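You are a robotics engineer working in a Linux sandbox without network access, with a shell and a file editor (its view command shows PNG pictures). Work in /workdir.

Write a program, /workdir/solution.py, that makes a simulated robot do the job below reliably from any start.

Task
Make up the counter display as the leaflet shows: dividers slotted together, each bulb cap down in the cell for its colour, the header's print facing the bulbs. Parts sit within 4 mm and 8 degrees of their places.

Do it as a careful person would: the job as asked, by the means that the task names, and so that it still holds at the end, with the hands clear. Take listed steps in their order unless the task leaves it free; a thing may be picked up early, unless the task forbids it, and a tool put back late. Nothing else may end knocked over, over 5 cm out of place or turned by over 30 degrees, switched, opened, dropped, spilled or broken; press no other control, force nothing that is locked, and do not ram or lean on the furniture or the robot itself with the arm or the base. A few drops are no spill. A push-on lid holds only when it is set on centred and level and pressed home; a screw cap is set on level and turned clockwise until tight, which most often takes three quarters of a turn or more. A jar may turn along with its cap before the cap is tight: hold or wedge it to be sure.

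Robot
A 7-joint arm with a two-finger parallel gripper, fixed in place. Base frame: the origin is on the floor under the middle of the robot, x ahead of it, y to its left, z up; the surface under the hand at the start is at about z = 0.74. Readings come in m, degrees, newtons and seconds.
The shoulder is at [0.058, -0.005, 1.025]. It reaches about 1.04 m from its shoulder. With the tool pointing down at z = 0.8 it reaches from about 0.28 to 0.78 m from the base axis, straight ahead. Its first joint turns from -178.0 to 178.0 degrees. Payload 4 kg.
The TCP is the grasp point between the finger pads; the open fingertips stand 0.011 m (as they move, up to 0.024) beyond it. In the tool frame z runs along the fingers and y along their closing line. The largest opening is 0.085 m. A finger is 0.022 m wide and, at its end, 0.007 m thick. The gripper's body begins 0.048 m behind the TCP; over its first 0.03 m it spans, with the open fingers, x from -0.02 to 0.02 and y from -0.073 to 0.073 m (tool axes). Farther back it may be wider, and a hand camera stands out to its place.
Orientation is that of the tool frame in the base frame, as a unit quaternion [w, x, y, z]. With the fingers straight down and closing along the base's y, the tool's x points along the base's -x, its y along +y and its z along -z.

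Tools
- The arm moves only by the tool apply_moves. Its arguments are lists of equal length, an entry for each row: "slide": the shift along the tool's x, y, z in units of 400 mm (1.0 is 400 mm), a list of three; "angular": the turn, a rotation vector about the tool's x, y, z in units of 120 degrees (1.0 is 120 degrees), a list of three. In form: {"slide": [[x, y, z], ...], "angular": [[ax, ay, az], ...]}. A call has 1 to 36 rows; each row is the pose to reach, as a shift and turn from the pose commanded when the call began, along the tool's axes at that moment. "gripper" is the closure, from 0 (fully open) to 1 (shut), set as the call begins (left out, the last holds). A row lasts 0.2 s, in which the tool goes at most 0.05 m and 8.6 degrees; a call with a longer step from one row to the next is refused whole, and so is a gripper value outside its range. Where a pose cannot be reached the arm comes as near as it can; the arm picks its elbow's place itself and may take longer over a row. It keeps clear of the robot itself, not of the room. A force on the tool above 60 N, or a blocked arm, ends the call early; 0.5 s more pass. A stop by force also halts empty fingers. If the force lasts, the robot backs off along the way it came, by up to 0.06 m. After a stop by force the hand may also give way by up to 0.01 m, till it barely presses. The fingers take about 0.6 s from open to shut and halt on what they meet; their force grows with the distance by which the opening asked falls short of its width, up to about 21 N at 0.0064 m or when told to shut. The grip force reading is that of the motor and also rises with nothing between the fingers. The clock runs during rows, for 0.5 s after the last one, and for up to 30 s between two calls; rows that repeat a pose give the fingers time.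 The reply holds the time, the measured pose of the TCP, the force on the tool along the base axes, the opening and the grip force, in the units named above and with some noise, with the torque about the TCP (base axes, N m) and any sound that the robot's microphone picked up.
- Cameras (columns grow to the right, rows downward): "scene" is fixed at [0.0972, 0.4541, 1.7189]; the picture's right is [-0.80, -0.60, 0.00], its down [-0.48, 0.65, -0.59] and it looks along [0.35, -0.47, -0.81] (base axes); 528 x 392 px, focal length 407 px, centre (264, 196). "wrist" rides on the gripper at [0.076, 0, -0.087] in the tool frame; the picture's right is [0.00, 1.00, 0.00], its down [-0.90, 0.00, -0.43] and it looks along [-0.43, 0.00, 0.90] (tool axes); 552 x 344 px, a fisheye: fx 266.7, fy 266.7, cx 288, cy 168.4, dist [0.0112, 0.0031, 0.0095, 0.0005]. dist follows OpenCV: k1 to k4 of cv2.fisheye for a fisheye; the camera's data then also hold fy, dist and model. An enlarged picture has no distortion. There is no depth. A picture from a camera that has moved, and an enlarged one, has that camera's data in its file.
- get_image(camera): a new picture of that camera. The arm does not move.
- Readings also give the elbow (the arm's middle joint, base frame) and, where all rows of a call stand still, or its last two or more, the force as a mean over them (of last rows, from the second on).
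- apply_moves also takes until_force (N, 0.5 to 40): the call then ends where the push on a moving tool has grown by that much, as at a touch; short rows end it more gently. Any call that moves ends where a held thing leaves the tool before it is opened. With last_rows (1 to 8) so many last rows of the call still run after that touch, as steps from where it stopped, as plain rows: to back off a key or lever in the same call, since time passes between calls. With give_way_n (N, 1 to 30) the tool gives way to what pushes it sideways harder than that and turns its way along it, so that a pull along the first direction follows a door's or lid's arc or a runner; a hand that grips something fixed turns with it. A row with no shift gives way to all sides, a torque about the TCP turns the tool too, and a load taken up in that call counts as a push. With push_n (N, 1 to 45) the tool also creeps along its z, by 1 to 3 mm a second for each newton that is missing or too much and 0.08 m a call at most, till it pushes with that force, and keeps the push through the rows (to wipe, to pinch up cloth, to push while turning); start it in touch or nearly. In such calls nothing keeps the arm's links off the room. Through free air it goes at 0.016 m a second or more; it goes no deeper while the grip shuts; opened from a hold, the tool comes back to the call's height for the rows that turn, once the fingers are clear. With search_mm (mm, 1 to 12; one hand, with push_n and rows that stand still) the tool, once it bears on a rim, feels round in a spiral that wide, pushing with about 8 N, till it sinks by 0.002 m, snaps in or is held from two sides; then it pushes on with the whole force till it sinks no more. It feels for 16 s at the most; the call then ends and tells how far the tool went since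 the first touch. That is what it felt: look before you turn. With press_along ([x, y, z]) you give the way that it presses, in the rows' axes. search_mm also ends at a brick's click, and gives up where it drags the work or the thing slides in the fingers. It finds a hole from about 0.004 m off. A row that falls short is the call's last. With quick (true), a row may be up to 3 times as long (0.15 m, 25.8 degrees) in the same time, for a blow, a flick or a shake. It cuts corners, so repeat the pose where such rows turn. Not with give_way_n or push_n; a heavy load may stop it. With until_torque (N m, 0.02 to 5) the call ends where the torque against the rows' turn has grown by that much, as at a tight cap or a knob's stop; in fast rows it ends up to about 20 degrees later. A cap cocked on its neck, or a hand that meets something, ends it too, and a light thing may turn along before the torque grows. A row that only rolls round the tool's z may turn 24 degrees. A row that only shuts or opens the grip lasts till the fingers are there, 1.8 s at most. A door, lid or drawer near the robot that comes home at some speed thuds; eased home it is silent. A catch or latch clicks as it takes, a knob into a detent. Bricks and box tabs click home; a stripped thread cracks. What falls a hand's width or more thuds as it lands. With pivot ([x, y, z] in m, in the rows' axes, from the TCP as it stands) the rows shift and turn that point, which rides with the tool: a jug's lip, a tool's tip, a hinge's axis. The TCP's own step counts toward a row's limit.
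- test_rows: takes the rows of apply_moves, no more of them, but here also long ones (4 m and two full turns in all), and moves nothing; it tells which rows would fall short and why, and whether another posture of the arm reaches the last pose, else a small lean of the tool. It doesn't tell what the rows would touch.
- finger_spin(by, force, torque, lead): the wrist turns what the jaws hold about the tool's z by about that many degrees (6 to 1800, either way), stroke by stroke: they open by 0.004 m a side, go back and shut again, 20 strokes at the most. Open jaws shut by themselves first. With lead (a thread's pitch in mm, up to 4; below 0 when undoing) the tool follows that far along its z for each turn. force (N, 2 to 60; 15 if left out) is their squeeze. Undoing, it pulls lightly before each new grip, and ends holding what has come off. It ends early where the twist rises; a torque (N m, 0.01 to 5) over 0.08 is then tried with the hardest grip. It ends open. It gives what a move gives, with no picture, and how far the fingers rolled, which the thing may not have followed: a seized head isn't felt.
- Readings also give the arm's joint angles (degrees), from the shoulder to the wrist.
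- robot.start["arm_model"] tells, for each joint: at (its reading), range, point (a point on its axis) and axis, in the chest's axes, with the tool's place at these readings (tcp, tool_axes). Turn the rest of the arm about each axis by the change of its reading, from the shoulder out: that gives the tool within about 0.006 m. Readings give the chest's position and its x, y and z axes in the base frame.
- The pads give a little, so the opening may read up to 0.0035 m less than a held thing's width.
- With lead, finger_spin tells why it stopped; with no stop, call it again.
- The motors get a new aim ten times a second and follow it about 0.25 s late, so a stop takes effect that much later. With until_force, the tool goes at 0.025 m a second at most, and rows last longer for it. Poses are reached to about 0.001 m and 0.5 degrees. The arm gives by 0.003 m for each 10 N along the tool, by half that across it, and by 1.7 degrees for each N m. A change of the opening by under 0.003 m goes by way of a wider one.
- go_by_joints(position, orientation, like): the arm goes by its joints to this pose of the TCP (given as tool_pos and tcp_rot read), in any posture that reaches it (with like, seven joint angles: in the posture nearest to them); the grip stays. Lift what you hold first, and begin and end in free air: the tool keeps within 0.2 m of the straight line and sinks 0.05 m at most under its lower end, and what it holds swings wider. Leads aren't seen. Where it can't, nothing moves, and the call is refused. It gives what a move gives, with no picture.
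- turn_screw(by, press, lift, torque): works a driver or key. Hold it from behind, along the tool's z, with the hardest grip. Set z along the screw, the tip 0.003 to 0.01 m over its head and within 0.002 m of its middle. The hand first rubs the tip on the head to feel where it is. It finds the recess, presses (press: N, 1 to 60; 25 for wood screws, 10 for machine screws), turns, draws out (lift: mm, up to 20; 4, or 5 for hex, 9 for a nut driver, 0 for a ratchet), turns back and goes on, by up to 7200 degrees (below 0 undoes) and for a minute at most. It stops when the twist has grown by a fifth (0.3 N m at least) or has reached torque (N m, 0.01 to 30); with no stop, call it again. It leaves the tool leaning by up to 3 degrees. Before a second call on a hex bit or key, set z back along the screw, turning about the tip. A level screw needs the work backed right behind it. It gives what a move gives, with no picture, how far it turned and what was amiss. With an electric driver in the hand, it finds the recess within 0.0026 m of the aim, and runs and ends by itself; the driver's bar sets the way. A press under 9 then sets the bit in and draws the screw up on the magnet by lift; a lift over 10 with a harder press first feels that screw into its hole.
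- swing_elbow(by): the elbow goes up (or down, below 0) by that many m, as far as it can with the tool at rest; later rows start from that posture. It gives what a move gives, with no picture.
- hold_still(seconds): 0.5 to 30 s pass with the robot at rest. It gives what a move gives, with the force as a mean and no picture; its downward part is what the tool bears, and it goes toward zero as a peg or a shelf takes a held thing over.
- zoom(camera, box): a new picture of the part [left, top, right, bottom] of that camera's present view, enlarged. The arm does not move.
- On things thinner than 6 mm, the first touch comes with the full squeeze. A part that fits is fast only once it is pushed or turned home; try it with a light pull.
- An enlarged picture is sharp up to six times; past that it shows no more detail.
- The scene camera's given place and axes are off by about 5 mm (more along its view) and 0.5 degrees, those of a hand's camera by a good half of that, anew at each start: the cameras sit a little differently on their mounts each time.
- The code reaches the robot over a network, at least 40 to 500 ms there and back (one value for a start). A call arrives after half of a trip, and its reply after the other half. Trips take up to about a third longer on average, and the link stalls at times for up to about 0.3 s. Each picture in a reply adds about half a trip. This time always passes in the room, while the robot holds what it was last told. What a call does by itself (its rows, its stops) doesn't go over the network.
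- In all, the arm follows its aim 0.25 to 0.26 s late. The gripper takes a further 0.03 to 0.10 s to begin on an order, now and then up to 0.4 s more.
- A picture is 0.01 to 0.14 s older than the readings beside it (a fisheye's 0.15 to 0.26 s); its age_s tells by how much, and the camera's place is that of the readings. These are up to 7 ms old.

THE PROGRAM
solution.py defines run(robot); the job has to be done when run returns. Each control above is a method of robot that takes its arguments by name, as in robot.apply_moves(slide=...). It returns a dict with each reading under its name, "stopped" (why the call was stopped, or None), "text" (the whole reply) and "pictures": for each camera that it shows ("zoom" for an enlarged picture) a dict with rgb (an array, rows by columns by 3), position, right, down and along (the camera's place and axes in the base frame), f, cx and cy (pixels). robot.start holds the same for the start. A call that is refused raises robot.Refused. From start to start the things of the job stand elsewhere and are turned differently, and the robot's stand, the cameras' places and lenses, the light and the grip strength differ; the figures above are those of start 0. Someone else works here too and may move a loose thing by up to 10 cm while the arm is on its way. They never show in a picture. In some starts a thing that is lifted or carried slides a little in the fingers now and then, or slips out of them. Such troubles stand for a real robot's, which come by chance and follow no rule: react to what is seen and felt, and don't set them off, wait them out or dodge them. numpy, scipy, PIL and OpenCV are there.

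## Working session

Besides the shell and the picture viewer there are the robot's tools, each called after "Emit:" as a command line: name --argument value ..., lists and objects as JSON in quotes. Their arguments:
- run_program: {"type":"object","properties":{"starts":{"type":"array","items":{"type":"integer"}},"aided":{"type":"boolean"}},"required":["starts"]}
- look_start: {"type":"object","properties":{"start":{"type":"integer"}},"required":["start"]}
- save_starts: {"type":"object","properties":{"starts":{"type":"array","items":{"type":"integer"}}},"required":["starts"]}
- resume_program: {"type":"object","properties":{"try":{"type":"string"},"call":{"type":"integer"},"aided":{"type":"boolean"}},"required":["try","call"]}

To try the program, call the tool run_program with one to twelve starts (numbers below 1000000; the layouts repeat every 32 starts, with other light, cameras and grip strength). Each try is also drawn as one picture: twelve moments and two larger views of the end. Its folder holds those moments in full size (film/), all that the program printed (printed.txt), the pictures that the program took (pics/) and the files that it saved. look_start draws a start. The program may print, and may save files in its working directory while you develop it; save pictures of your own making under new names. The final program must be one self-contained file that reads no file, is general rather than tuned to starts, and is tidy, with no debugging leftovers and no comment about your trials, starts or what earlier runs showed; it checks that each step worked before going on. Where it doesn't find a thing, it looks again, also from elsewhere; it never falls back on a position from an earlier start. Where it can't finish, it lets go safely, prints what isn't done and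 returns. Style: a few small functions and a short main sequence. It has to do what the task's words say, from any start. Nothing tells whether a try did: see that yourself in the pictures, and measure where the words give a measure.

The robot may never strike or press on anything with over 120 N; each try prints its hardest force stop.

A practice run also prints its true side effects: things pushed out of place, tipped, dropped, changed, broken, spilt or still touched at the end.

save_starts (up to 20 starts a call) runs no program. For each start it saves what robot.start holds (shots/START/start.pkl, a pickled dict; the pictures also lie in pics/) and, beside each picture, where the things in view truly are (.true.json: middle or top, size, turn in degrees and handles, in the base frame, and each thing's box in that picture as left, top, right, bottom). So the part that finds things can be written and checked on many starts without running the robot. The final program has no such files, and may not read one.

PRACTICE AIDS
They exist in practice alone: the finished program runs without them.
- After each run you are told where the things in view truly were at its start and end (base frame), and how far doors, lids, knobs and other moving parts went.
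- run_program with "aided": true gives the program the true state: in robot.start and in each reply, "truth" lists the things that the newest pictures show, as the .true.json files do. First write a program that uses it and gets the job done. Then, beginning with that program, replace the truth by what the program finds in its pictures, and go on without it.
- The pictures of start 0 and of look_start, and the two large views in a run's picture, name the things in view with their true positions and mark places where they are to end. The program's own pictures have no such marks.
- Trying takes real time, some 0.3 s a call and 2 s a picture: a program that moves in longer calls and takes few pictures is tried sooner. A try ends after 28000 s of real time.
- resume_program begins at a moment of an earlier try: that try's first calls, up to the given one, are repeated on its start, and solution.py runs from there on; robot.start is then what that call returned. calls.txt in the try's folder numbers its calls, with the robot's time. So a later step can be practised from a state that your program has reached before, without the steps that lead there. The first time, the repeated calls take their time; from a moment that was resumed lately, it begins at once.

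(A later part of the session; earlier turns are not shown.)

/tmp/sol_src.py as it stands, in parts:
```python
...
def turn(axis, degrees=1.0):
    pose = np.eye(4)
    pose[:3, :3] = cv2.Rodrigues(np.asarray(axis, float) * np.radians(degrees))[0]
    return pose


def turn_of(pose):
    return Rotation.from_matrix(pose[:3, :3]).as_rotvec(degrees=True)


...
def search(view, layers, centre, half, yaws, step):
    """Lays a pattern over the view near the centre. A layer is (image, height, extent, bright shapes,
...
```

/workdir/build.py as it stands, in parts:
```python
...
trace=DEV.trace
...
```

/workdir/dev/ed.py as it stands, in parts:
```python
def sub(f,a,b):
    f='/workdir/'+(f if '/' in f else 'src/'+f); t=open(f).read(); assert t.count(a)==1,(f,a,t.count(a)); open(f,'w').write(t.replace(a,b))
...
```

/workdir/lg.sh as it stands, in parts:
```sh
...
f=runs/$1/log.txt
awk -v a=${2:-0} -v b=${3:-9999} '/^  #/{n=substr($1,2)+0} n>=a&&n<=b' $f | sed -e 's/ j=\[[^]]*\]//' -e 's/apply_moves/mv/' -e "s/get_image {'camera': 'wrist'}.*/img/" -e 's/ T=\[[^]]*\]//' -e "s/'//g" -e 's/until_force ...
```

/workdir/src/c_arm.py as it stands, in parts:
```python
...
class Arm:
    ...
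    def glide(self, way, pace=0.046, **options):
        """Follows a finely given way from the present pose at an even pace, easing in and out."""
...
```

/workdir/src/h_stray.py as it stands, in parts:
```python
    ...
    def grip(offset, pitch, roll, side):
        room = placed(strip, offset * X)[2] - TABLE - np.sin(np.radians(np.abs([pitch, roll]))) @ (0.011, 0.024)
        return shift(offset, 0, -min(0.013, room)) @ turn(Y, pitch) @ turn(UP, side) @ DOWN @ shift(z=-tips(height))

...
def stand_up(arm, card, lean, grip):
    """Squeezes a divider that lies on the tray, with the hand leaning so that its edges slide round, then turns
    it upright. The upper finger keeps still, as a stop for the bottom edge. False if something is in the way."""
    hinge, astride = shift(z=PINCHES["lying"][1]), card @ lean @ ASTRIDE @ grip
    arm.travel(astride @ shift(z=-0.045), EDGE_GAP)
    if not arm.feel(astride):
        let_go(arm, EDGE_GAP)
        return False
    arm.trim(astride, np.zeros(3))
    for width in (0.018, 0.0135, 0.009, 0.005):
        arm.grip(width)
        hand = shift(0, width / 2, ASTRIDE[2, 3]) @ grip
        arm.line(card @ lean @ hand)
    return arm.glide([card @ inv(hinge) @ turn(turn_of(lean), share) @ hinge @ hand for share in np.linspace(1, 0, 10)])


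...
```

```bash
cd /workdir; sed -n '208,236p' runs/064_start1006/log.txt | sed 's/np.float64//g' | cut -c1-230; sed -n '394,420p' runs/064_start1019/log.txt | sed 's/np.float64//g' | cut -c1-230;  sed -n '303,322p' runs/064_start1019/log.txt | sed 's/np.float64//g' | cut -c1-230; grep -h "TRUE held divider" runs/06[0-4]*/log.txt | python -c "
import sys,re,numpy as np
z=[float(re.search(r'\[(.*?)\]',l)[1].split()[2]) for l in sys.stdin if int(l.split()[-1])<20]
print(len(z),np.histogram(z,np.arange(-18,12,2)))"
```

```text
GRIP (0.014, 180, 10, -45, 180) 58.53576081216573
  #122 apply_moves {'gripper': 0.635, 'rows': 21} t=288.1 p=[0.3827, 0.4544, 0.831] F=[0.1, 0.6, -0.6] T=[0.04, 0.0, -0.01] w=0.0309 g=0.2 j=[41, 46, -34, 124, 128, 50, -42]  
  #123 apply_moves {'until_force': 4.0, 'rows': 10} t=291.8 p=[0.405, 0.4746, 0.7994] F=[0.3, 0.1, 0.1] T=[-0.01, -0.02, 0.0] w=0.0309 g=0.1 j=[41, 52, -33, 119, 132, 50, -41]  
  #124 apply_moves {'rows': 2} t=292.9 p=[0.4077, 0.4743, 0.7998] F=[0.2, -0.1, -0.1] T=[0.01, 0.0, -0.02] w=0.0309 g=0.0 j=[40, 52, -33, 119, 132, 49, -41]  
  #125 apply_moves {'gripper': 0.788, 'rows': 1} t=293.9 p=[0.4077, 0.4745, 0.8002] F=[0.5, -0.7, 1.7] T=[0.04, -0.02, 0.0] w=0.0187 g=0.7 j=[40, 52, -33, 119, 132, 50, -41]  
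  #126 apply_moves {'rows': 4} t=295.5 p=[0.4061, 0.4742, 0.8] F=[1.1, 0.9, 1.6] T=[0.09, -0.06, -0.01] w=0.0191 g=1.1 j=[41, 52, -33, 119, 132, 50, -41]  
  #127 apply_moves {'gripper': 0.841, 'rows': 1} t=296.6 p=[0.4064, 0.475, 0.802] F=[1.8, 0.6, 4.5] T=[0.1, -0.03, -0.02] w=0.0134 g=2.1 j=[41, 52, -33, 119, 132, 50, -42]  
  #128 apply_moves {'rows': 4} t=298.1 p=[0.4075, 0.4754, 0.8014] F=[0.4, 0.3, 2.0] T=[0.03, 0.0, 0.0] w=0.0132 g=1.2 j=[40, 52, -33, 119, 132, 50, -41]  
  #129 apply_moves {'gripper': 0.894, 'rows': 1} t=299.2 p=[0.4081, 0.4762, 0.8027] F=[1.3, 0.6, 4.0] T=[0.06, -0.06, -0.01] w=0.0089 g=1.7 j=[41, 51, -33, 118, 131, 49, -40]  
  #130 apply_moves {'rows': 4} t=300.7 p=[0.4078, 0.4767, 0.8027] F=[0.8, -0.4, 2.0] T=[0.05, -0.06, 0.0] w=0.0089 g=1.3 j=[41, 51, -33, 118, 131, 49, -40]  
  #131 apply_moves {'gripper': 0.941, 'rows': 1} t=302.2 p=[0.4091, 0.4781, 0.8047] F=[2.0, 1.5, 3.0] T=[-0.04, -0.13, 0.13] w=0.0024 g=15.1 j=[40, 51, -33, 118, 132, 49, -41]  
  #132 apply_moves {'rows': 4} t=303.7 p=[0.4088, 0.4784, 0.8047] F=[2.2, 2.5, 1.1] T=[0.0, -0.06, 0.05] w=0.0024 g=15.2 j=[40, 51, -33, 118, 131, 49, -40]  
  #133 apply_moves {'rows': 9} t=307.0 p=[0.4172, 0.4889, 0.8115] F=[1.4, 0.9, 2.2] T=[-0.04, -0.05, 0.06] w=0.0024 g=14.6 j=[40, 61, -44, 66, 50, 73, 56]  
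  #134 apply_moves {'until_force': 4.0, 'rows': 4} t=308.5 p=[0.4177, 0.4915, 0.8296] F=[0.1, -0.2, 1.4] T=[0.0, -0.01, -0.01] w=0.0024 g=15.0 j=[40, 60, -44, 64, 49, 75, 57]  
  #135 apply_moves {'gripper': 1.0, 'rows': 1} t=309.4 p=[0.4178, 0.4911, 0.8288] F=[0.1, 0.3, 0.0] T=[0.01, 0.02, -0.04] w=0.0024 g=15.2 j=[40, 60, -44, 64, 49, 75, 57]  
  #136 apply_moves {'rows': 7} t=311.6 p=[0.4181, 0.4909, 0.8595] F=[-0.5, 0.3, 0.2] T=[0.01, 0.01, 0.05] w=0.0024 g=15.1 j=[41, 58, -44, 62, 47, 78, 59]  
  #137 apply_moves {'rows': 20} t=316.3 p=[0.3717, 0.4245, 0.9711] F=[0.1, 0.0, 1.2] T=[0.01, 0.01, 0.02] w=0.0024 g=14.8 j=[36, 35, -28, 76, 12, 72, -51]  
  #138 apply_moves {'rows': 12} t=319.4 p=[0.3494, 0.3944, 0.8672] F=[0.0, 0.0, 0.2] T=[0.02, 0.03, 0.01] w=0.0024 g=15.2 j=[37, 36, -16, 94, 0, 51, -94]  
  #139 get_image {'camera': 'wrist'} t=None p=None F=None T=None w=None g=None j=[]  taken
   tray fit [-0.0061 -0.0007 -0.5632] [ 24.  22.  10.  24. 117.] [ 24.  22.  10.  24. 120.]
   end 1 True 4.0 0.1642783 0.020729942247271586
   held [0.005 0.    0.   ] tray [-0.0061 -0.0007]
   TRUE held divider moved in hand mm (tool axes) [ -5.3  -0.4 -13.1] left after look [-10.2  -0.4 -12.2] tilt 5
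  #140 apply_moves {'until_force': 4.0, 'rows': 8} t=322.2 p=[0.3455, 0.3952, 0.8317] F=[0.1, 0.4, -0.1] T=[0.0, -0.02, 0.01] w=0.0024 g=14.8 j=[38, 39, -15, 96, 0, 44, -95]  
  #141 apply_moves {'rows': 2} t=323.3 p=[0.3452, 0.3947, 0.8312] F=[-0.1, 0.2, -0.2] T=[0.0, 0.0, 0.05] w=0.0024 g=15.4 j=[38, 39, -15, 97, 0, 44, -95]  
  #142 apply_moves {'until_force': 5.0, 'rows': 12} t=326.8 p=[0.3449, 0.3946, 0.7985] F=[1.0, 0.3, 1.8] T=[0.02, -0.05, 0.0] w=0.0024 g=15.7 j=[38, 42, -15, 98, 0, 39, -94] stopped in row 12: the force on the tool changed by as m
   short of seat -0.0022938052125143216
  #143 apply_moves {'gripper': 0.847, 'rows': 1} t=327.9 p=[0.3448, 0.3945, 0.7984] F=[0.4, 0.2, 0.1] T=[0.07, 0.02, 0.01] w=0.0127 g=0.1 j=[38, 42, -15, 98, 0, 39, -94]  
  #144 apply_moves {'rows': 5} t=329.7 p=[0.3492, 0.391, 0.8473] F=[0.7, -0.3, -1.3] T=[0.02, -0.01, 0.02] w=0.0127 g=0.1 j=[37, 38, -15, 96, -1, 47, -94]  
GRIP (0.062, 180, 0, -45, 180) 50.266077709000264
  #239 apply_moves {'gripper': 0.635, 'rows': 20} t=548.9 p=[0.2702, 0.5938, 0.8275] F=[0.0, 0.6, 0.8] T=[0.01, -0.01, -0.03] w=0.0307 g=0.0 j=[92, 46, 11, 104, 94, 24, -46]  
  #240 apply_moves {'until_force': 4.0, 'rows': 9} t=551.6 p=[0.2938, 0.6128, 0.798] F=[0.3, 0.4, 0.0] T=[0.0, 0.01, 0.0] w=0.0307 g=0.1 j=[90, 51, 11, 100, 98, 23, -49]  
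  #241 apply_moves {'rows': 2} t=552.8 p=[0.2923, 0.6128, 0.7977] F=[-0.3, -0.3, -0.3] T=[0.0, 0.01, 0.03] w=0.0307 g=0.1 j=[90, 51, 11, 100, 98, 23, -49]  
  #242 apply_moves {'gripper': 0.788, 'rows': 1} t=554.1 p=[0.2924, 0.6127, 0.7977] F=[-0.2, 0.2, 0.6] T=[-0.02, 0.0, 0.01] w=0.0182 g=0.0 j=[90, 51, 11, 100, 98, 23, -49]  
  #243 apply_moves {'rows': 4} t=555.8 p=[0.2935, 0.6126, 0.7981] F=[-0.3, 0.2, 0.4] T=[0.01, -0.03, -0.04] w=0.0182 g=0.6 j=[90, 51, 11, 100, 98, 23, -49]  
  #244 apply_moves {'gripper': 0.841, 'rows': 1} t=557.1 p=[0.2935, 0.6126, 0.7968] F=[-0.1, 0.9, -1.2] T=[-0.04, 0.0, -0.01] w=0.0132 g=0.2 j=[90, 51, 11, 100, 98, 23, -49]  
  #245 apply_moves {'rows': 4} t=558.8 p=[0.2937, 0.6135, 0.7996] F=[-0.4, -0.6, 0.2] T=[0.01, -0.04, 0.01] w=0.0132 g=0.2 j=[90, 51, 11, 100, 98, 23, -48]  
  #246 apply_moves {'gripper': 0.894, 'rows': 1} t=564.7 p=[0.2937, 0.6135, 0.7995] F=[-0.4, -0.2, 0.5] T=[0.02, 0.02, 0.01] w=0.0087 g=0.1 j=[90, 51, 11, 100, 98, 23, -48]  
  #247 apply_moves {'rows': 4} t=566.4 p=[0.2961, 0.6143, 0.8016] F=[-0.2, 0.9, 1.1] T=[-0.02, -0.01, -0.01] w=0.0087 g=0.1 j=[90, 51, 11, 99, 97, 22, -48]  
  #248 apply_moves {'gripper': 0.941, 'rows': 1} t=568.1 p=[0.2958, 0.615, 0.8017] F=[-0.1, 0.5, 1.5] T=[0.0, -0.03, 0.0] w=0.0026 g=1.3 j=[90, 51, 11, 99, 95, 23, -46]  
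  #249 apply_moves {'rows': 4} t=569.8 p=[0.2973, 0.6163, 0.8026] F=[-0.9, -0.7, 0.5] T=[0.0, -0.01, 0.0] w=0.0023 g=1.1 j=[90, 51, 11, 99, 95, 23, -45]  
  #250 apply_moves {'rows': 9} t=573.0 p=[0.3071, 0.6247, 0.8115] F=[-0.1, 0.3, -0.1] T=[0.02, 0.02, 0.0] w=0.0023 g=1.4 j=[56, 68, -39, 45, 37, 77, 44]  
  #251 apply_moves {'until_force': 4.0, 'rows': 4} t=574.8 p=[0.3091, 0.6274, 0.8284] F=[-0.4, -0.7, 0.1] T=[0.02, 0.01, 0.02] w=0.0023 g=1.4 j=[57, 67, -39, 42, 36, 79, 45]  
  #252 apply_moves {'gripper': 1.0, 'rows': 1} t=580.6 p=[0.3093, 0.6272, 0.828] F=[-0.7, 0.3, 0.4] T=[0.02, -0.02, -0.01] w=0.0023 g=1.4 j=[57, 67, -39, 42, 36, 79, 45]  
  #253 apply_moves {'rows': 7} t=583.0 p=[0.3099, 0.6258, 0.859] F=[0.0, 0.0, -0.6] T=[0.01, -0.04, 0.01] w=0.0023 g=1.4 j=[57, 65, -40, 40, 36, 82, 46]  
  #254 apply_moves {'rows': 20} t=587.9 p=[0.3446, 0.5356, 0.9698] F=[-0.1, 0.4, 0.1] T=[0.01, -0.01, -0.01] w=0.0023 g=1.6 j=[53, 46, -22, 53, 16, 83, -74]  
  #255 apply_moves {'rows': 10} t=590.8 p=[0.3524, 0.5078, 0.8673] F=[-0.4, 0.6, -0.5] T=[-0.03, 0.01, -0.02] w=0.0023 g=1.5 j=[54, 47, -13, 70, 10, 64, -112]  
  #256 get_image {'camera': 'wrist'} t=None p=None F=None T=None w=None g=None j=[]  taken
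   tray fit [ 0.0001 -0.0004  0.0677] [24. 14.  3. 21. 76.] [24. 14.  3. 21. 77.]
   end 1 True -5.5 0.3214804 0.09767109155654907
   held [-0.0045  0.      0.    ] tray [ 0.0001 -0.0004]
  #257 apply_moves {'until_force': 4.0, 'rows': 8} t=593.9 p=[0.3559, 0.5033, 0.8297] F=[-0.2, -1.1, -0.1] T=[0.0, -0.01, -0.01] w=0.0023 g=1.4 j=[53, 50, -12, 72, 11, 59, -112]  
  #258 apply_moves {'rows': 2} t=595.2 p=[0.3558, 0.5046, 0.8301] F=[0.7, 0.7, -0.4] T=[-0.01, 0.0, 0.01] w=0.0023 g=1.3 j=[53, 50, -12, 72, 11, 60, -112]  
  #259 apply_moves {'until_force': 5.0, 'rows': 12} t=599.0 p=[0.3559, 0.5052, 0.7992] F=[-0.9, 1.4, 2.4] T=[-0.03, -0.08, -0.01] w=0.0023 g=28.4 j=[54, 52, -12, 74, 11, 55, -112]  
   short of seat -0.0019369973768709192
  #260 apply_moves {'gripper': 0.847, 'rows': 1} t=600.3 p=[0.356, 0.5042, 0.797] F=[0.0, 0.7, -0.1] T=[0.0, 0.02, 0.0] w=0.0126 g=0.0 j=[54, 52, -11, 74, 11, 55, -112]  
GRIP (0.014, 180, 0, -45, 180) 47.24468698324755
  #182 apply_moves {'gripper': 0.635, 'rows': 19} t=420.0 p=[0.2746, 0.5164, 0.8286] F=[0.1, 0.3, 0.1] T=[0.01, -0.01, 0.02] w=0.0307 g=0.0 j=[68, 44, -23, 117, 109, 48, -54]  
  #183 apply_moves {'until_force': 4.0, 'rows': 9} t=422.7 p=[0.3024, 0.5339, 0.7966] F=[-0.6, -0.1, -0.6] T=[-0.01, 0.02, -0.02] w=0.0307 g=0.2 j=[66, 50, -22, 113, 115, 47, -56]  
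  #184 apply_moves {'rows': 2} t=424.0 p=[0.3024, 0.535, 0.7967] F=[-0.4, -1.3, 0.5] T=[0.01, -0.02, 0.0] w=0.0307 g=0.0 j=[66, 50, -22, 113, 115, 47, -55]  
  #185 apply_moves {'gripper': 0.788, 'rows': 1} t=425.3 p=[0.3025, 0.5351, 0.7971] F=[1.0, 0.3, -0.2] T=[-0.01, -0.01, 0.01] w=0.0182 g=0.1 j=[66, 50, -22, 113, 115, 47, -56]  
  #186 apply_moves {'rows': 4} t=427.0 p=[0.3025, 0.5352, 0.7981] F=[0.1, -0.5, 0.1] T=[0.0, -0.02, 0.0] w=0.0182 g=0.1 j=[66, 50, -22, 113, 114, 47, -55]  
  #187 apply_moves {'gripper': 0.841, 'rows': 1} t=428.3 p=[0.3026, 0.5349, 0.7983] F=[-0.4, 0.5, 1.3] T=[0.03, -0.05, -0.03] w=0.0127 g=0.9 j=[66, 50, -22, 113, 114, 47, -55]  
  #188 apply_moves {'rows': 4} t=429.9 p=[0.3033, 0.5358, 0.7991] F=[-1.0, 0.2, -0.1] T=[-0.03, -0.03, -0.02] w=0.0127 g=0.1 j=[66, 49, -22, 113, 114, 47, -55]  
  #189 apply_moves {'gripper': 0.894, 'rows': 1} t=431.2 p=[0.3034, 0.5358, 0.7993] F=[0.1, 0.4, 1.9] T=[0.03, -0.03, -0.01] w=0.0079 g=0.1 j=[66, 49, -22, 113, 114, 47, -55]  
  #190 apply_moves {'rows': 4} t=432.9 p=[0.3049, 0.5355, 0.8001] F=[0.4, 0.7, 1.1] T=[-0.01, 0.02, -0.01] w=0.0079 g=0.0 j=[65, 49, -22, 113, 114, 47, -55]  
  #191 apply_moves {'gripper': 0.941, 'rows': 1} t=434.4 p=[0.3051, 0.5357, 0.801] F=[1.0, -0.2, 1.2] T=[0.02, -0.02, -0.01] w=0.0042 g=0.4 j=[66, 49, -22, 113, 114, 47, -55]  
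  #192 apply_moves {'rows': 4} t=436.1 p=[0.3061, 0.5369, 0.8016] F=[0.1, -0.1, -0.1] T=[-0.02, 0.01, 0.02] w=0.0037 g=0.1 j=[65, 49, -22, 113, 114, 47, -54]  
  #193 apply_moves {'rows': 9} t=439.3 p=[0.3173, 0.5463, 0.8097] F=[-0.1, 0.7, -0.7] T=[0.01, 0.03, 0.01] w=0.0037 g=0.1 j=[44, 62, -48, 67, 45, 69, 35]  
  #194 apply_moves {'until_force': 4.0, 'rows': 4} t=441.0 p=[0.3188, 0.5482, 0.8283] F=[-0.3, -0.1, 0.5] T=[-0.01, 0.03, -0.01] w=0.0037 g=0.1 j=[44, 61, -48, 66, 44, 71, 36]  
  #195 apply_moves {'gripper': 1.0, 'rows': 1} t=442.2 p=[0.3191, 0.548, 0.8278] F=[0.2, -0.4, 0.0] T=[0.01, 0.04, -0.01] w=0.0024 g=27.9 j=[44, 61, -48, 66, 44, 71, 36]  
  #196 apply_moves {'rows': 7} t=444.5 p=[0.3186, 0.5473, 0.8581] F=[-1.1, 0.5, -0.5] T=[0.04, 0.02, 0.01] w=0.0024 g=28.8 j=[44, 58, -49, 64, 42, 74, 37]  
  #197 apply_moves {'rows': 20} t=449.6 p=[0.2866, 0.5084, 0.9693] F=[-0.4, -0.1, -0.7] T=[0.0, 0.0, -0.01] w=0.0024 g=28.2 j=[54, 40, -24, 67, 16, 77, -81]  
  #198 apply_moves {'rows': 10} t=452.5 p=[0.276, 0.4954, 0.8664] F=[0.1, 0.1, 0.1] T=[0.0, 0.02, -0.02] w=0.0024 g=28.4 j=[58, 42, -15, 81, 12, 58, -120]  
  #199 get_image {'camera': 'wrist'} t=None p=None F=None T=None w=None g=None j=[]  taken
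   tray fit [-0.0002  0.0008  0.0215] [ 24.  24.   1.  23. 119.] [ 24.  24.   1.  23. 119.]
107 (array([ 0,  3,  3,  0, 11, 15,  1,  1, 19, 40,  5,  6,  3,  0]), array([-18, -16, -14, -12, -10,  -8,  -6,  -4,  -2,   0,   2,   4,   6,
         8,  10]))
```

```bash
cd /workdir; python - <<'E'
import sys; sys.path.insert(0,'dev')
from ed import *
sub('h_stray.py','''    return arm.glide([card @ inv(hinge) @ turn(turn_of(lean), share) @ hinge @ hand for share in np.linspace(1, 0, 10)])
''','''    turned = arm.glide([card @ inv(hinge) @ turn(turn_of(lean), part) @ hinge @ hand for part in np.linspace(1, 0, 10)])
    if arm.opening < 0.0032:  # the fingers have seized it, but must still slide up along it
        trace('NOTE seized', arm.opening) #DEV
        arm.grip(0.007)
    return turned
''')
E
grep -h -A2 "'gripper': 0.941" runs/06[0-4]*/log.txt | grep "'rows': 9\|'rows': 10\|'rows': 8" | grep -o "w=[0-9.]*" | sort | uniq -c; python build.py dev/x_drop3.py
```

```text
      2 w=0.0023
      3 w=0.0024
      1 w=0.0025
      1 w=0.0027
      1 w=0.0036
      2 w=0.0037
      3 w=0.0041
      1 w=0.0042
      3 w=0.0043
      2 w=0.0044
      2 w=0.0045
      2 w=0.0046
      3 w=0.0047
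      2 w=0.0049
      2 w=0.0051
      3 w=0.0052
      5 w=0.0053
      1 w=0.0055
      4 w=0.0056
      2 w=0.0058
      1 w=0.0059
      1 w=0.006
      1 w=0.0061
1659 lines
```

Emit:
run_program --starts '[1006,1019,1001,1004,1015,1028]' --aided true

```text
start 1006: the program ran to its end; ended at 655 s after 413 calls; force stops 0; side effects: cd short1 is still touched; picture: runs/065_start1006/film.png
truly, at the start (base frame, m): display tray middle [0.382, 0.456, 0.769], turned 45.0 degrees; long divider middle [0.166, 0.707, 0.761], turned -24.0 degrees; long divider middle [0.183, 0.745, 0.761], turned -24.0 degrees; short divider middle [0.116, 0.591, 0.761], turned -24.0 degrees; short divider middle [0.133, 0.63, 0.761], turned -24.0 degrees; short divider middle [0.15, 0.668, 0.761], turned -24.0 degrees; header card middle [0.199, 0.781, 0.823], turned -24.0 degrees; yellow party bulb middle [0.598, 0.312, 0.776], turned 72.0 degrees; blue party bulb middle [0.732, 0.099, 0.776], turned 112.0 degrees; green party bulb middle [0.726, 0.32, 0.776], turned 100.0 degrees; red party bulb middle [0.665, -0.001, 0.776], turned -103.0 degrees; blue party bulb middle [0.573, 0.169, 0.78], turned -45.0 degrees; green party bulb middle [0.495, 0.058, 0.776], turned -51.0 degrees; red party bulb middle [0.158, 0.42, 0.776], turned -32.0 degrees; yellow party bulb middle [0.23, 0.295, 0.776], turned -20.0 degrees; green party bulb middle [0.406, 0.251, 0.776], turned -44.0 degrees
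truly, at the end (base frame, m): display tray middle [0.384, 0.456, 0.769], turned 45.0 degrees; long divider middle [0.363, 0.475, 0.775], turned 45.0 degrees; long divider middle [0.409, 0.432, 0.775], turned 45.0 degrees; short divider middle [0.116, 0.592, 0.761], turned -24.0 degrees; short divider middle [0.325, 0.358, 0.99], turned 176.0 degrees; short divider middle [0.342, 0.409, 0.775], turned -43.0 degrees; header card middle [0.192, 0.788, 0.823], turned -24.0 degrees; yellow party bulb middle [0.598, 0.312, 0.776], turned 72.0 degrees; blue party bulb middle [0.732, 0.099, 0.776], turned 112.0 degrees; green party bulb middle [0.726, 0.32, 0.776], turned 100.0 degrees; red party bulb middle [0.665, -0.001, 0.776], turned -103.0 degrees; blue party bulb middle [0.573, 0.169, 0.78], turned -45.0 degrees; green party bulb middle [0.495, 0.058, 0.776], turned -51.0 degrees; red party bulb middle [0.158, 0.42, 0.776], turned -32.0 degrees; yellow party bulb middle [0.23, 0.295, 0.776], turned -20.0 degrees; green party bulb middle [0.406, 0.251, 0.776], turned -44.0 degrees
Going after a long divider again: staged.
Going after a long divider again: staged.
Going after a short divider again: staged.
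Going after a short divider again: staged.
UNFINISHED a short divider would not go in
DONE 3
calls 288 real s 600

start 1019: the program ran to its end; ended at 812 s after 313 calls; force stops 0; side effects: none; picture: runs/065_start1019/film.png
truly, at the start (base frame, m): display tray middle [0.263, 0.509, 0.769], turned 45.0 degrees; long divider middle [0.054, 0.736, 0.761], turned -58.0 degrees; long divider middle [0.09, 0.758, 0.761], turned -58.0 degrees; short divider middle [-0.053, 0.67, 0.761], turned -58.0 degrees; short divider middle [-0.017, 0.692, 0.761], turned -58.0 degrees; short divider middle [0.019, 0.714, 0.761], turned -58.0 degrees; header card middle [0.124, 0.778, 0.823], turned -58.0 degrees; yellow party bulb middle [0.631, 0.09, 0.776], turned 81.0 degrees; blue party bulb middle [0.493, 0.035, 0.776], turned -35.0 degrees; green party bulb middle [0.729, 0.224, 0.776], turned -161.0 degrees; red party bulb middle [0.375, 0.394, 0.776], turned -90.0 degrees; blue party bulb middle [0.546, 0.412, 0.776], turned -43.0 degrees; green party bulb middle [0.306, 0.334, 0.776], turned 32.0 degrees; red party bulb middle [0.416, 0.122, 0.776], turned -99.0 degrees; yellow party bulb middle [0.638, 0.373, 0.776], turned -5.0 degrees; green party bulb middle [0.503, 0.152, 0.78], turned -45.0 degrees
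truly, at the end (base frame, m): display tray middle [0.265, 0.509, 0.769], turned 44.0 degrees; long divider middle [0.246, 0.529, 0.775], turned -136.0 degrees; long divider middle [0.289, 0.484, 0.775], turned 44.0 degrees; short divider middle [-0.05, 0.671, 0.761], turned -58.0 degrees; short divider middle [0.312, 0.55, 0.788], turned -55.0 degrees; short divider middle [0.223, 0.464, 0.775], turned -46.0 degrees; header card middle [0.129, 0.783, 0.823], turned -58.0 degrees; yellow party bulb middle [0.631, 0.09, 0.776], turned 81.0 degrees; blue party bulb middle [0.493, 0.035, 0.776], turned -35.0 degrees; green party bulb middle [0.729, 0.224, 0.776], turned -161.0 degrees; red party bulb middle [0.375, 0.394, 0.776], turned -90.0 degrees; blue party bulb middle [0.546, 0.412, 0.776], turned -43.0 degrees; green party bulb middle [0.306, 0.334, 0.776], turned 32.0 degrees; red party bulb middle [0.416, 0.122, 0.776], turned -99.0 degrees; green party bulb middle [0.503, 0.152, 0.78], turned -45.0 degrees; red party bulb middle [0.027, 0.463, 0.776], turned -155.0 degrees
Going after a long divider again: staged.
Going after a long divider again: staged.
Going after a short divider again: staged.
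Going after a short divider again: staged.
UNFINISHED a short divider could not be taken
DONE 3
calls 313 real s 635

start 1001: the program ran to its end; ended at 610 s after 243 calls; force stops 0; side effects: none; picture: runs/065_start1001/film.png
truly, at the start (base frame, m): display tray middle [0.381, 0.354, 0.769], turned -42.0 degrees; long divider middle [0.229, 0.642, 0.761], turned -46.0 degrees; long divider middle [0.259, 0.672, 0.761], turned -46.0 degrees; short divider middle [0.139, 0.554, 0.761], turned -46.0 degrees; short divider middle [0.169, 0.584, 0.761], turned -46.0 degrees; short divider middle [0.199, 0.613, 0.761], turned -46.0 degrees; header card middle [0.288, 0.699, 0.823], turned -46.0 degrees; yellow party bulb middle [0.651, 0.358, 0.776], turned -81.0 degrees; blue party bulb middle [0.555, -0.022, 0.776], turned -137.0 degrees; green party bulb middle [0.629, -0.099, 0.776], turned 12.0 degrees; red party bulb middle [0.671, -0.033, 0.776], turned 61.0 degrees; blue party bulb middle [0.609, 0.134, 0.78], turned -45.0 degrees; green party bulb middle [0.708, 0.192, 0.776], turned 122.0 degrees; red party bulb middle [0.357, 0.155, 0.776], turned -168.0 degrees; yellow party bulb middle [0.498, 0.496, 0.776], turned 98.0 degrees; green party bulb middle [0.736, 0.042, 0.776], turned 179.0 degrees
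truly, at the end (base frame, m): display tray middle [0.381, 0.354, 0.769], turned -42.0 degrees; long divider middle [0.399, 0.375, 0.775], turned -42.0 degrees; long divider middle [0.358, 0.329, 0.775], turned -42.0 degrees; short divider middle [0.424, 0.31, 0.775], turned -132.0 degrees; short divider middle [0.379, 0.352, 0.775], turned -132.0 degrees; short divider middle [0.333, 0.393, 0.775], turned -132.0 degrees; header card middle [0.288, 0.699, 0.823], turned -46.0 degrees; yellow party bulb middle [0.651, 0.358, 0.776], turned -81.0 degrees; blue party bulb middle [0.555, -0.022, 0.776], turned -137.0 degrees; green party bulb middle [0.629, -0.099, 0.776], turned 12.0 degrees; red party bulb middle [0.671, -0.033, 0.776], turned 61.0 degrees; blue party bulb middle [0.609, 0.134, 0.78], turned -45.0 degrees; green party bulb middle [0.708, 0.192, 0.776], turned 122.0 degrees; red party bulb middle [0.357, 0.155, 0.776], turned -168.0 degrees; yellow party bulb middle [0.498, 0.496, 0.776], turned 98.0 degrees; green party bulb middle [0.736, 0.042, 0.776], turned 179.0 degrees
Going after a long divider again: staged.
Going after a long divider again: staged.
Going after a short divider again: a thing slipped out of the fingers.
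Going after a short divider again: staged.
Going after a short divider again: staged.
Going after a short divider again: a thing slipped out of the fingers.
Going after a short divider again: staged.
DONE 5
calls 243 real s 434

start 1004: the program ran to its end; ended at 504 s after 247 calls; force stops 0; side effects: none; picture: runs/065_start1004/film.png
truly, at the start (base frame, m): display tray middle [0.381, 0.393, 0.769], turned -29.0 degrees; long divider middle [0.198, 0.669, 0.761], turned -66.0 degrees; long divider middle [0.236, 0.686, 0.761], turned -66.0 degrees; short divider middle [0.082, 0.618, 0.761], turned -66.0 degrees; short divider middle [0.121, 0.635, 0.761], turned -66.0 degrees; short divider middle [0.159, 0.652, 0.761], turned -66.0 degrees; header card middle [0.273, 0.702, 0.823], turned -66.0 degrees; yellow party bulb middle [0.617, 0.468, 0.776], turned 119.0 degrees; blue party bulb middle [0.715, 0.005, 0.776], turned 146.0 degrees; green party bulb middle [0.732, 0.169, 0.78], turned -45.0 degrees; red party bulb middle [0.6, 0.301, 0.78], turned -45.0 degrees; blue party bulb middle [0.818, 0.257, 0.776], turned 42.0 degrees; green party bulb middle [0.616, 0.0, 0.776], turned 102.0 degrees; red party bulb middle [0.497, 0.562, 0.776], turned -3.0 degrees; yellow party bulb middle [0.6, 0.213, 0.78], turned -45.0 degrees; green party bulb middle [0.505, 0.104, 0.776], turned 7.0 degrees
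truly, at the end (base frame, m): display tray middle [0.381, 0.393, 0.769], turned -29.0 degrees; long divider middle [0.394, 0.416, 0.775], turned -29.0 degrees; long divider middle [0.364, 0.362, 0.775], turned 151.0 degrees; short divider middle [0.433, 0.359, 0.775], turned 61.0 degrees; short divider middle [0.379, 0.389, 0.775], turned -119.0 degrees; short divider middle [0.325, 0.42, 0.775], turned 61.0 degrees; header card middle [0.275, 0.703, 0.823], turned -66.0 degrees; yellow party bulb middle [0.617, 0.468, 0.776], turned 119.0 degrees; blue party bulb middle [0.715, 0.005, 0.776], turned 146.0 degrees; green party bulb middle [0.732, 0.169, 0.78], turned -45.0 degrees; red party bulb middle [0.6, 0.301, 0.78], turned -45.0 degrees; blue party bulb middle [0.818, 0.257, 0.776], turned 42.0 degrees; green party bulb middle [0.616, 0.0, 0.776], turned 102.0 degrees; red party bulb middle [0.497, 0.562, 0.776], turned -3.0 degrees; yellow party bulb middle [0.6, 0.213, 0.78], turned -45.0 degrees; green party bulb middle [0.505, 0.104, 0.776], turned 7.0 degrees
Going after a long divider again: staged.
Going after a long divider again: staged.
Going after a short divider again: staged.
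Going after a short divider again: staged.
Going after a short divider again: staged.
DONE 5
calls 247 real s 403

start 1015: the program ran to its end; ended at 656 s after 267 calls; force stops 0; side effects: none; picture: runs/065_start1015/film.png
truly, at the start (base frame, m): display tray middle [0.419, 0.126, 0.769], turned 90.0 degrees; long divider middle [0.562, 0.423, 0.761], turned -98.0 degrees; long divider middle [0.604, 0.417, 0.761], turned -98.0 degrees; short divider middle [0.437, 0.44, 0.761], turned -98.0 degrees; short divider middle [0.479, 0.434, 0.761], turned -98.0 degrees; short divider middle [0.52, 0.429, 0.761], turned -98.0 degrees; header card middle [0.643, 0.412, 0.823], turned -98.0 degrees; yellow party bulb middle [0.621, -0.147, 0.776], turned 7.0 degrees; blue party bulb middle [0.306, -0.217, 0.776], turned -64.0 degrees; green party bulb middle [0.665, -0.065, 0.776], turned -108.0 degrees; red party bulb middle [0.574, 0.035, 0.776], turned -57.0 degrees; blue party bulb middle [0.44, -0.055, 0.776], turned 128.0 degrees; green party bulb middle [0.413, -0.4, 0.776], turned 166.0 degrees; red party bulb middle [0.546, -0.375, 0.776], turned 3.0 degrees; yellow party bulb middle [0.619, -0.223, 0.776], turned 66.0 degrees; green party bulb middle [0.413, -0.298, 0.78], turned -90.0 degrees
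truly, at the end (base frame, m): display tray middle [0.42, 0.125, 0.769], turned 90.0 degrees; long divider middle [0.393, 0.126, 0.775], turned -90.0 degrees; long divider middle [0.455, 0.124, 0.775], turned 90.0 degrees; short divider middle [0.438, 0.44, 0.761], turned -98.0 degrees; short divider middle [0.478, 0.435, 0.761], turned -98.0 degrees; short divider middle [0.447, 0.186, 0.79], turned -1.0 degrees; header card middle [0.649, 0.417, 0.823], turned -98.0 degrees; blue party bulb middle [0.306, -0.217, 0.776], turned -64.0 degrees; red party bulb middle [0.574, 0.035, 0.776], turned -57.0 degrees; blue party bulb middle [0.44, -0.055, 0.776], turned 128.0 degrees; green party bulb middle [0.413, -0.4, 0.776], turned 166.0 degrees; red party bulb middle [0.546, -0.375, 0.776], turned 3.0 degrees; green party bulb middle [0.413, -0.298, 0.78], turned -90.0 degrees; red party bulb middle [0.621, -0.363, 0.776], turned 64.0 degrees; yellow party bulb middle [0.604, 0.117, 0.776], turned 131.0 degrees; blue party bulb middle [0.319, -0.079, 0.776], turned -63.0 degrees
Going after a long divider again: staged.
Going after a long divider again: staged.
Going after a short divider again: a thing slipped out of the fingers.
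UNFINISHED a short divider could not be taken
DONE 2
calls 267 real s 517

start 1028: the program ran to its end; ended at 723 s after 322 calls; force stops 0; side effects: none; picture: runs/065_start1028/film.png
truly, at the start (base frame, m): display tray middle [0.335, 0.365, 0.769], turned -37.0 degrees; long divider middle [0.136, 0.588, 0.761], turned -58.0 degrees; long divider middle [0.171, 0.61, 0.761], turned -58.0 degrees; short divider middle [0.03, 0.52, 0.761], turned -58.0 degrees; short divider middle [0.065, 0.543, 0.761], turned -58.0 degrees; short divider middle [0.101, 0.565, 0.761], turned -58.0 degrees; header card middle [0.205, 0.632, 0.823], turned -58.0 degrees; yellow party bulb middle [0.443, 0.494, 0.776], turned 157.0 degrees; blue party bulb middle [0.352, 0.114, 0.776], turned -96.0 degrees; green party bulb middle [0.83, 0.253, 0.776], turned 73.0 degrees; red party bulb middle [0.677, 0.363, 0.776], turned -154.0 degrees; blue party bulb middle [0.573, 0.457, 0.776], turned 129.0 degrees; green party bulb middle [0.455, 0.081, 0.776], turned -55.0 degrees; red party bulb middle [0.662, -0.069, 0.776], turned -72.0 degrees; yellow party bulb middle [0.549, 0.197, 0.78], turned -46.0 degrees; green party bulb middle [0.551, -0.049, 0.776], turned -47.0 degrees
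truly, at the end (base frame, m): display tray middle [0.328, 0.37, 0.769], turned -36.0 degrees; long divider middle [0.343, 0.392, 0.775], turned 144.0 degrees; long divider middle [0.309, 0.342, 0.775], turned -36.0 degrees; short divider middle [0.031, 0.521, 0.761], turned -58.0 degrees; short divider middle [0.373, 0.317, 0.798], turned 61.0 degrees; short divider middle [0.275, 0.403, 0.775], turned 55.0 degrees; header card middle [0.206, 0.63, 0.823], turned -58.0 degrees; yellow party bulb middle [0.443, 0.494, 0.776], turned 157.0 degrees; blue party bulb middle [0.352, 0.114, 0.776], turned -96.0 degrees; green party bulb middle [0.83, 0.253, 0.776], turned 73.0 degrees; red party bulb middle [0.677, 0.363, 0.776], turned -154.0 degrees; blue party bulb middle [0.573, 0.457, 0.776], turned 129.0 degrees; green party bulb middle [0.455, 0.081, 0.776], turned -55.0 degrees; red party bulb middle [0.662, -0.069, 0.776], turned -72.0 degrees; yellow party bulb middle [0.549, 0.197, 0.78], turned -46.0 degrees; green party bulb middle [0.551, -0.049, 0.776], turned -47.0 degrees
Going after a long divider again: staged.
Going after a long divider again: staged.
Going after a short divider again: staged.
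Going after a short divider again: staged.
UNFINISHED a short divider could not be taken
DONE 3
calls 322 real s 577
```

```bash
cd /workdir; for s in 1019 1015 1028; do echo == $s; grep -n "NOTE\|TRUE strip\|short of\|seated ends\|GRIP\|stopped" runs/065_start$s/log.txt | sed "s/np.float64//g; s/'name.*'centre'//; s/'size.*'yaw'//; s/T=.*w=/w=/; s/the force on the tool changed.*/FORCE/" | grep -v "higher look\|^[0-9]*:   TRUE strip" | cut -c1-190 | tail -42 | head -30; done
```

```text
== 1019
49:GRIP ((0.05199999999999996), 180, 0, -45, 0) 31.580223739031748
50:GRIP ((-0.124), 0, 12, 0, 2) 12.400000000000004
51:NOTE edge plan ((-0.124), 0, 12, 0, 2) [12.4, 0.0, 0.0, 0.0, 0.0, 0.0]
55:NOTE edge grip off [-0.     -0.0011 -0.0014]
63:  #38 apply_moves {'until_force': 3.0, 'rows': 11} t=90.3 p=[0.4154, 0.4846, 0.7973] F=[-0.2, -0.1, 1.2] w=0.026 g=33.7 j=[62, 54, 22, 71, -27, 60, -79] stopped in row 10: FORCE
69:NOTE strip 0.9 [0.329 0.574 0.792] top toward -135 slope 4.8
71:GRIP ((0.05199999999999996), 180, 0, -45, 0) 31.567423898014486
95:  #62 apply_moves {'until_force': 5.0, 'rows': 9} t=143.4 p=[0.2842, 0.5678, 0.8014] F=[0.0, 0.1, 0.6] w=0.0025 g=28.4 j=[54, 59, -33, 66, 32, 64, -43] stopped in row 9: FORCE
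96:   short of seat 0.0002464622424083185
103:   seated ends [ 0.3 -0.4]
109:GRIP ((0.05199999999999996), 180, 0, 18, 0) 16.987123620138743
119:NOTE test drop long divider 0.005
122:NOTE card slipped
136:GRIP ((0.05199999999999996), 180, 0, 18, 0) 18.99655806782678
154:  #95 apply_moves {'until_force': 5.0, 'rows': 9} t=217.9 p=[0.3255, 0.5206, 0.8007] F=[0.1, -0.3, -0.2] w=0.0025 g=28.4 j=[47, 56, -32, 73, 31, 60, -39] stopped in row 9: FORCE
155:   short of seat -0.00029723515072854756
162:   seated ends [ 0.  -0.2]
168:GRIP (0.014, 180, 0, 0, 180) 2.6510130723060525
178:NOTE test drop short divider 0.003
181:NOTE card slipped
199:GRIP (-0.014, 0, 0, 0, 180) 2.6203391692790348
215:  #128 apply_moves {'until_force': 5.0, 'rows': 12} t=293.3 p=[0.2128, 0.472, 0.8004] F=[-0.2, -0.2, 1.0] w=0.0024 g=28.4 j=[44, 53, -49, 94, 47, 56, 25] stopped in row 12: FORCE
216:   short of seat -0.0007609453294273871
223:   seated ends [1.1 1.5]
229:GRIP (-0.014, 0, 0, 0, 180) 2.717212143482525
239:NOTE test drop short divider 0.005
242:NOTE card slipped
251:NOTE strip 0.8 [-0.025  0.68   0.757] top toward -148 slope 0.2
253:GRIP (-0.062, 0, 0, -45, 180) 49.8813268367418
254:GRIP ((-0.089), -16, 24, 0, 0) 28.0912812089824
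== 1015
25:GRIP ((-0.052000000000000005), 0, 0, 0, 180) 4.173494893557443
36:NOTE test drop long divider 0.005
39:NOTE card slipped
57:GRIP ((-0.052000000000000005), 0, 0, 0, 180) 4.168033422129642
75:  #46 apply_moves {'until_force': 5.0, 'rows': 9} t=100.7 p=[0.3926, 0.1766, 0.8017] F=[-0.6, -0.3, 1.4] w=0.0024 g=25.5 j=[15, 33, -18, 118, 19, 32, 43] stopped in row 9: FORCE
76:   short of seat 0.00042256507259941234
83:   seated ends [ 0.1 -0.6]
89:GRIP ((-0.052000000000000005), 0, 0, 18, 180) 15.68068577385912
99:NOTE test drop long divider 0.005
102:NOTE card slipped
111:NOTE strip 0.82 [0.586 0.42  0.757] top toward 171 slope -0.5
113:GRIP ((0.06499999999999997), 180, 0, -45, 180) 32.526468665308734
114:GRIP ((-0.124), -24, 12, 0, 2) 24.400000000000006
115:NOTE edge plan ((-0.124), -24, 12, 0, 2) [12.4, 12.0, 0.0, 0.0, 0.0, 0.0]
119:NOTE edge grip off [ 0.      0.0012 -0.0002]
126:  #74 apply_moves {'until_force': 3.0, 'rows': 11} t=162.4 p=[0.5536, 0.2138, 0.8121] F=[-0.8, -0.3, 1.5] w=0.0024 g=25.0 j=[14, 67, -12, 45, 0, 96, -22] stopped in row 8: FORCE
127:NOTE flipped
134:NOTE strip 0.86 [0.421 0.225 0.792] top toward -99 slope 6.0
136:GRIP ((0.05199999999999996), 180, 0, -45, 180) 30.81711060992596
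162:  #101 apply_moves {'until_force': 5.0, 'rows': 9} t=219.1 p=[0.4543, 0.075, 0.8026] F=[0.2, 0.8, 1.0] w=0.0025 g=25.6 j=[46, 42, 53, 115, -48, 47, -55] stopped in row 9: FORCE
163:   short of seat 0.001333916119007239
170:   seated ends [-0.5  0.4]
176:GRIP (-0.014, 0, 0, 0, 0) 2.8577102460850075
185:  #113 apply_moves {'rows': 7} t=243.2 p=[0.5268, 0.4406, 0.9685] F=[0.7, -0.1, -0.5] w=0.0 g=24.7 j=[51, 52, 24, 42, -19, 89, 47] stopped in row 7: the held thing left the tool; the com
186:NOTE card slipped
195:NOTE strip 0.88 [0.503 0.428 0.757] top toward 172 slope -1.2
197:GRIP (0.014, 180, 5, -45, 180) 51.277951609899326
198:GRIP ((-0.089), -24, 24, 0, 2) 30.500000000000007
199:NOTE edge plan ((-0.089), -24, 24, 0, 2) [8.9, 21.6, 0.0, 0.0, 0.0, 0.0]
204:NOTE edge grip off [-0.0006 -0.0008  0.0004]
== 1028
98:   short of seat -0.0006327094305589309
105:   seated ends [ 0.2 -0. ]
111:GRIP ((-0.052000000000000005), 0, 0, 18, 0) 15.706623486935895
122:NOTE test drop long divider 0.006
125:NOTE card slipped
142:GRIP ((-0.052000000000000005), 0, 0, 18, 0) 15.71153313081361
160:  #99 apply_moves {'until_force': 5.0, 'rows': 9} t=200.2 p=[0.2739, 0.3681, 0.8009] F=[-0.3, -0.9, 1.4] w=0.0025 g=37.0 j=[33, 43, -40, 108, 40, 44, 48] stopped in row 9: FORCE
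161:   short of seat -0.0002881885094915271
168:   seated ends [-0.1  0.6]
174:GRIP (-0.014, 0, 0, 0, 180) 2.750242885524826
184:NOTE test drop short divider 0.008
187:NOTE card slipped
196:NOTE strip 0.74 [0.12  0.569 0.757] top toward 32 slope -0.1
198:GRIP (0.014, 180, 5, -45, 0) 50.56121969301855
199:GRIP ((0.089), 0, 12, 180, 2) 8.900000000000004
200:NOTE edge plan ((0.089), 0, 12, 180, 2) [8.9, 0.0, 0.0, 0.0, 0.0, 0.0]
204:NOTE edge grip off [-0.001  -0.0003 -0.0007]
212:  #127 apply_moves {'until_force': 3.0, 'rows': 9} t=257.5 p=[0.4068, 0.3927, 0.8087] F=[0.9, -0.5, -0.6] w=0.0023 g=36.8 j=[37, 46, -19, 88, 18, 49, -9] stopped in row 9: FORCE
213:NOTE flipped
220:NOTE strip 0.67 [0.362 0.318 0.79 ] top toward 150 slope -1.1
222:GRIP (0.014, 180, 10, -45, 0) 59.048259568438986
248:   short of seat -0.00541382788376521
255:   seated ends [-0.9  0.8]
261:GRIP (-0.014, 0, 0, 0, 180) 2.569207683386465
271:NOTE test drop short divider 0.006
274:NOTE card slipped
283:NOTE strip 0.86 [0.084 0.548 0.757] top toward 32 slope -0.5
285:GRIP (0.014, 180, 5, -45, 0) 50.67330149305883
286:GRIP ((0.089), 0, 8, 180, 2) 9.96666666666667
287:NOTE edge plan ((0.089), 0, 8, 180, 2) [8.9, 1.1, 0.0, 0.0, 0.0, 0.0]
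```

```bash
cd /workdir; for s in 1006; do echo == $s; grep -n "NOTE\|short of\|seated ends\|GRIP\|go_by" runs/065_start$s/log.txt | sed "s/np.float64//g" | grep -v "higher look" | cut -c1-120 | tail -22; done; grep -h "^GRIP" runs/06[0-2]*/log.txt | sed "s/np.float64//g" | grep "\-45, \|\-50, " | awk '{print $2,$4,$5,int($7)}' | grep -v "^((" | sort | uniq -c | sort -k1nr | head -20; echo; grep -h "^GRIP" runs/06[45]*/log.txt | sed "s/np.float64//g" | grep "\-45, \|\-50, " | awk '{print $2,$4,$5,int($7)}' | grep -v "^((" | sort | uniq -c | sort -k1nr | head -30
```

```text
== 1006
313:   short of seat 0.0034122735761336065
320:   seated ends [1.1 0.8]
326:GRIP (-0.014, 0, 0, 0, 180) 2.18198963037677
337:NOTE test drop short divider 0.003
340:NOTE card slipped
349:NOTE strip 0.83 [0.127 0.614 0.757] top toward -114 slope -1.4
351:GRIP (0.014, 180, 5, -45, 180) 50.06256773311119
352:GRIP ((-0.089), -24, 20, 180, 2) 32.61234734543956
353:NOTE edge plan ((-0.089), -24, 20, 180, 2) [8.9, 16.3, 7.4, 0.0, 0.0, 0.0]
357:NOTE edge grip off [ 0.0011  0.0005 -0.0013]
365:NOTE flipped
372:NOTE strip 0.88 [0.437 0.479 0.79 ] top toward -144 slope -1.3
374:GRIP (0.014, 180, -5, -45, 180) 50.390015609698274
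390:NOTE untangle [67.1, 55.1, 39.6, 62.2, 141.7, -73.5, -83.8]
404:   short of seat 0.18116605571451783
406:NOTE untangle [87.8, 71.0, 117.0, 75.9, 105.0, -117.7, -175.2]
420:   short of seat 0.2049710103676078
422:NOTE untangle [92.4, 68.4, 121.0, 85.3, 112.9, -117.9, -175.0]
436:   short of seat 0.21167210874044318
438:NOTE untangle [93.2, 68.7, 122.2, 87.7, 113.6, -117.5, -175.4]
452:   short of seat 0.21142183975876205
454:NOTE untangle [93.3, 68.1, 123.5, 88.4, 113.9, -117.7, -175.6]
     11 (0.014, 0, -45, 41
      7 (-0.014, 0, -45, 41
      4 (0.014, 0, -45, 42
      4 (0.014, 0, -45, 45
      3 (-0.014, 0, -45, 42
      1 (-0.014, -5, -45, 50
      1 (-0.014, 0, -45, 46
      1 (-0.014, 0, -45, 47
      1 (-0.062, 0, -45, 49
      1 (0.014, 0, -45, 43
      1 (0.014, 0, -45, 44
      1 (0.014, 0, -45, 46
      1 (0.014, 0, -45, 49
      1 (0.014, 0, -45, 52
      1 (0.014, 5, -45, 49
      1 (0.014, 5, -45, 50
      1 (0.062, 0, -45, 50

      7 (0.014, 5, -45, 50
      4 (0.014, 10, -45, 59
      2 (0.014, 0, -45, 62
      2 (0.014, 10, -45, 58
      2 (0.062, 0, -45, 50
      1 (-0.014, -15, -45, 67
      1 (-0.014, -5, -45, 50
      1 (-0.062, 0, -45, 49
      1 (0.014, -5, -45, 50
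      1 (0.014, 0, -45, 42
      1 (0.014, 0, -45, 47
      1 (0.014, 0, -45, 63
      1 (0.014, 10, -45, 63
      1 (0.014, 5, -45, 51grep: warning: stray \ before -
grep: warning: stray \ before -
```

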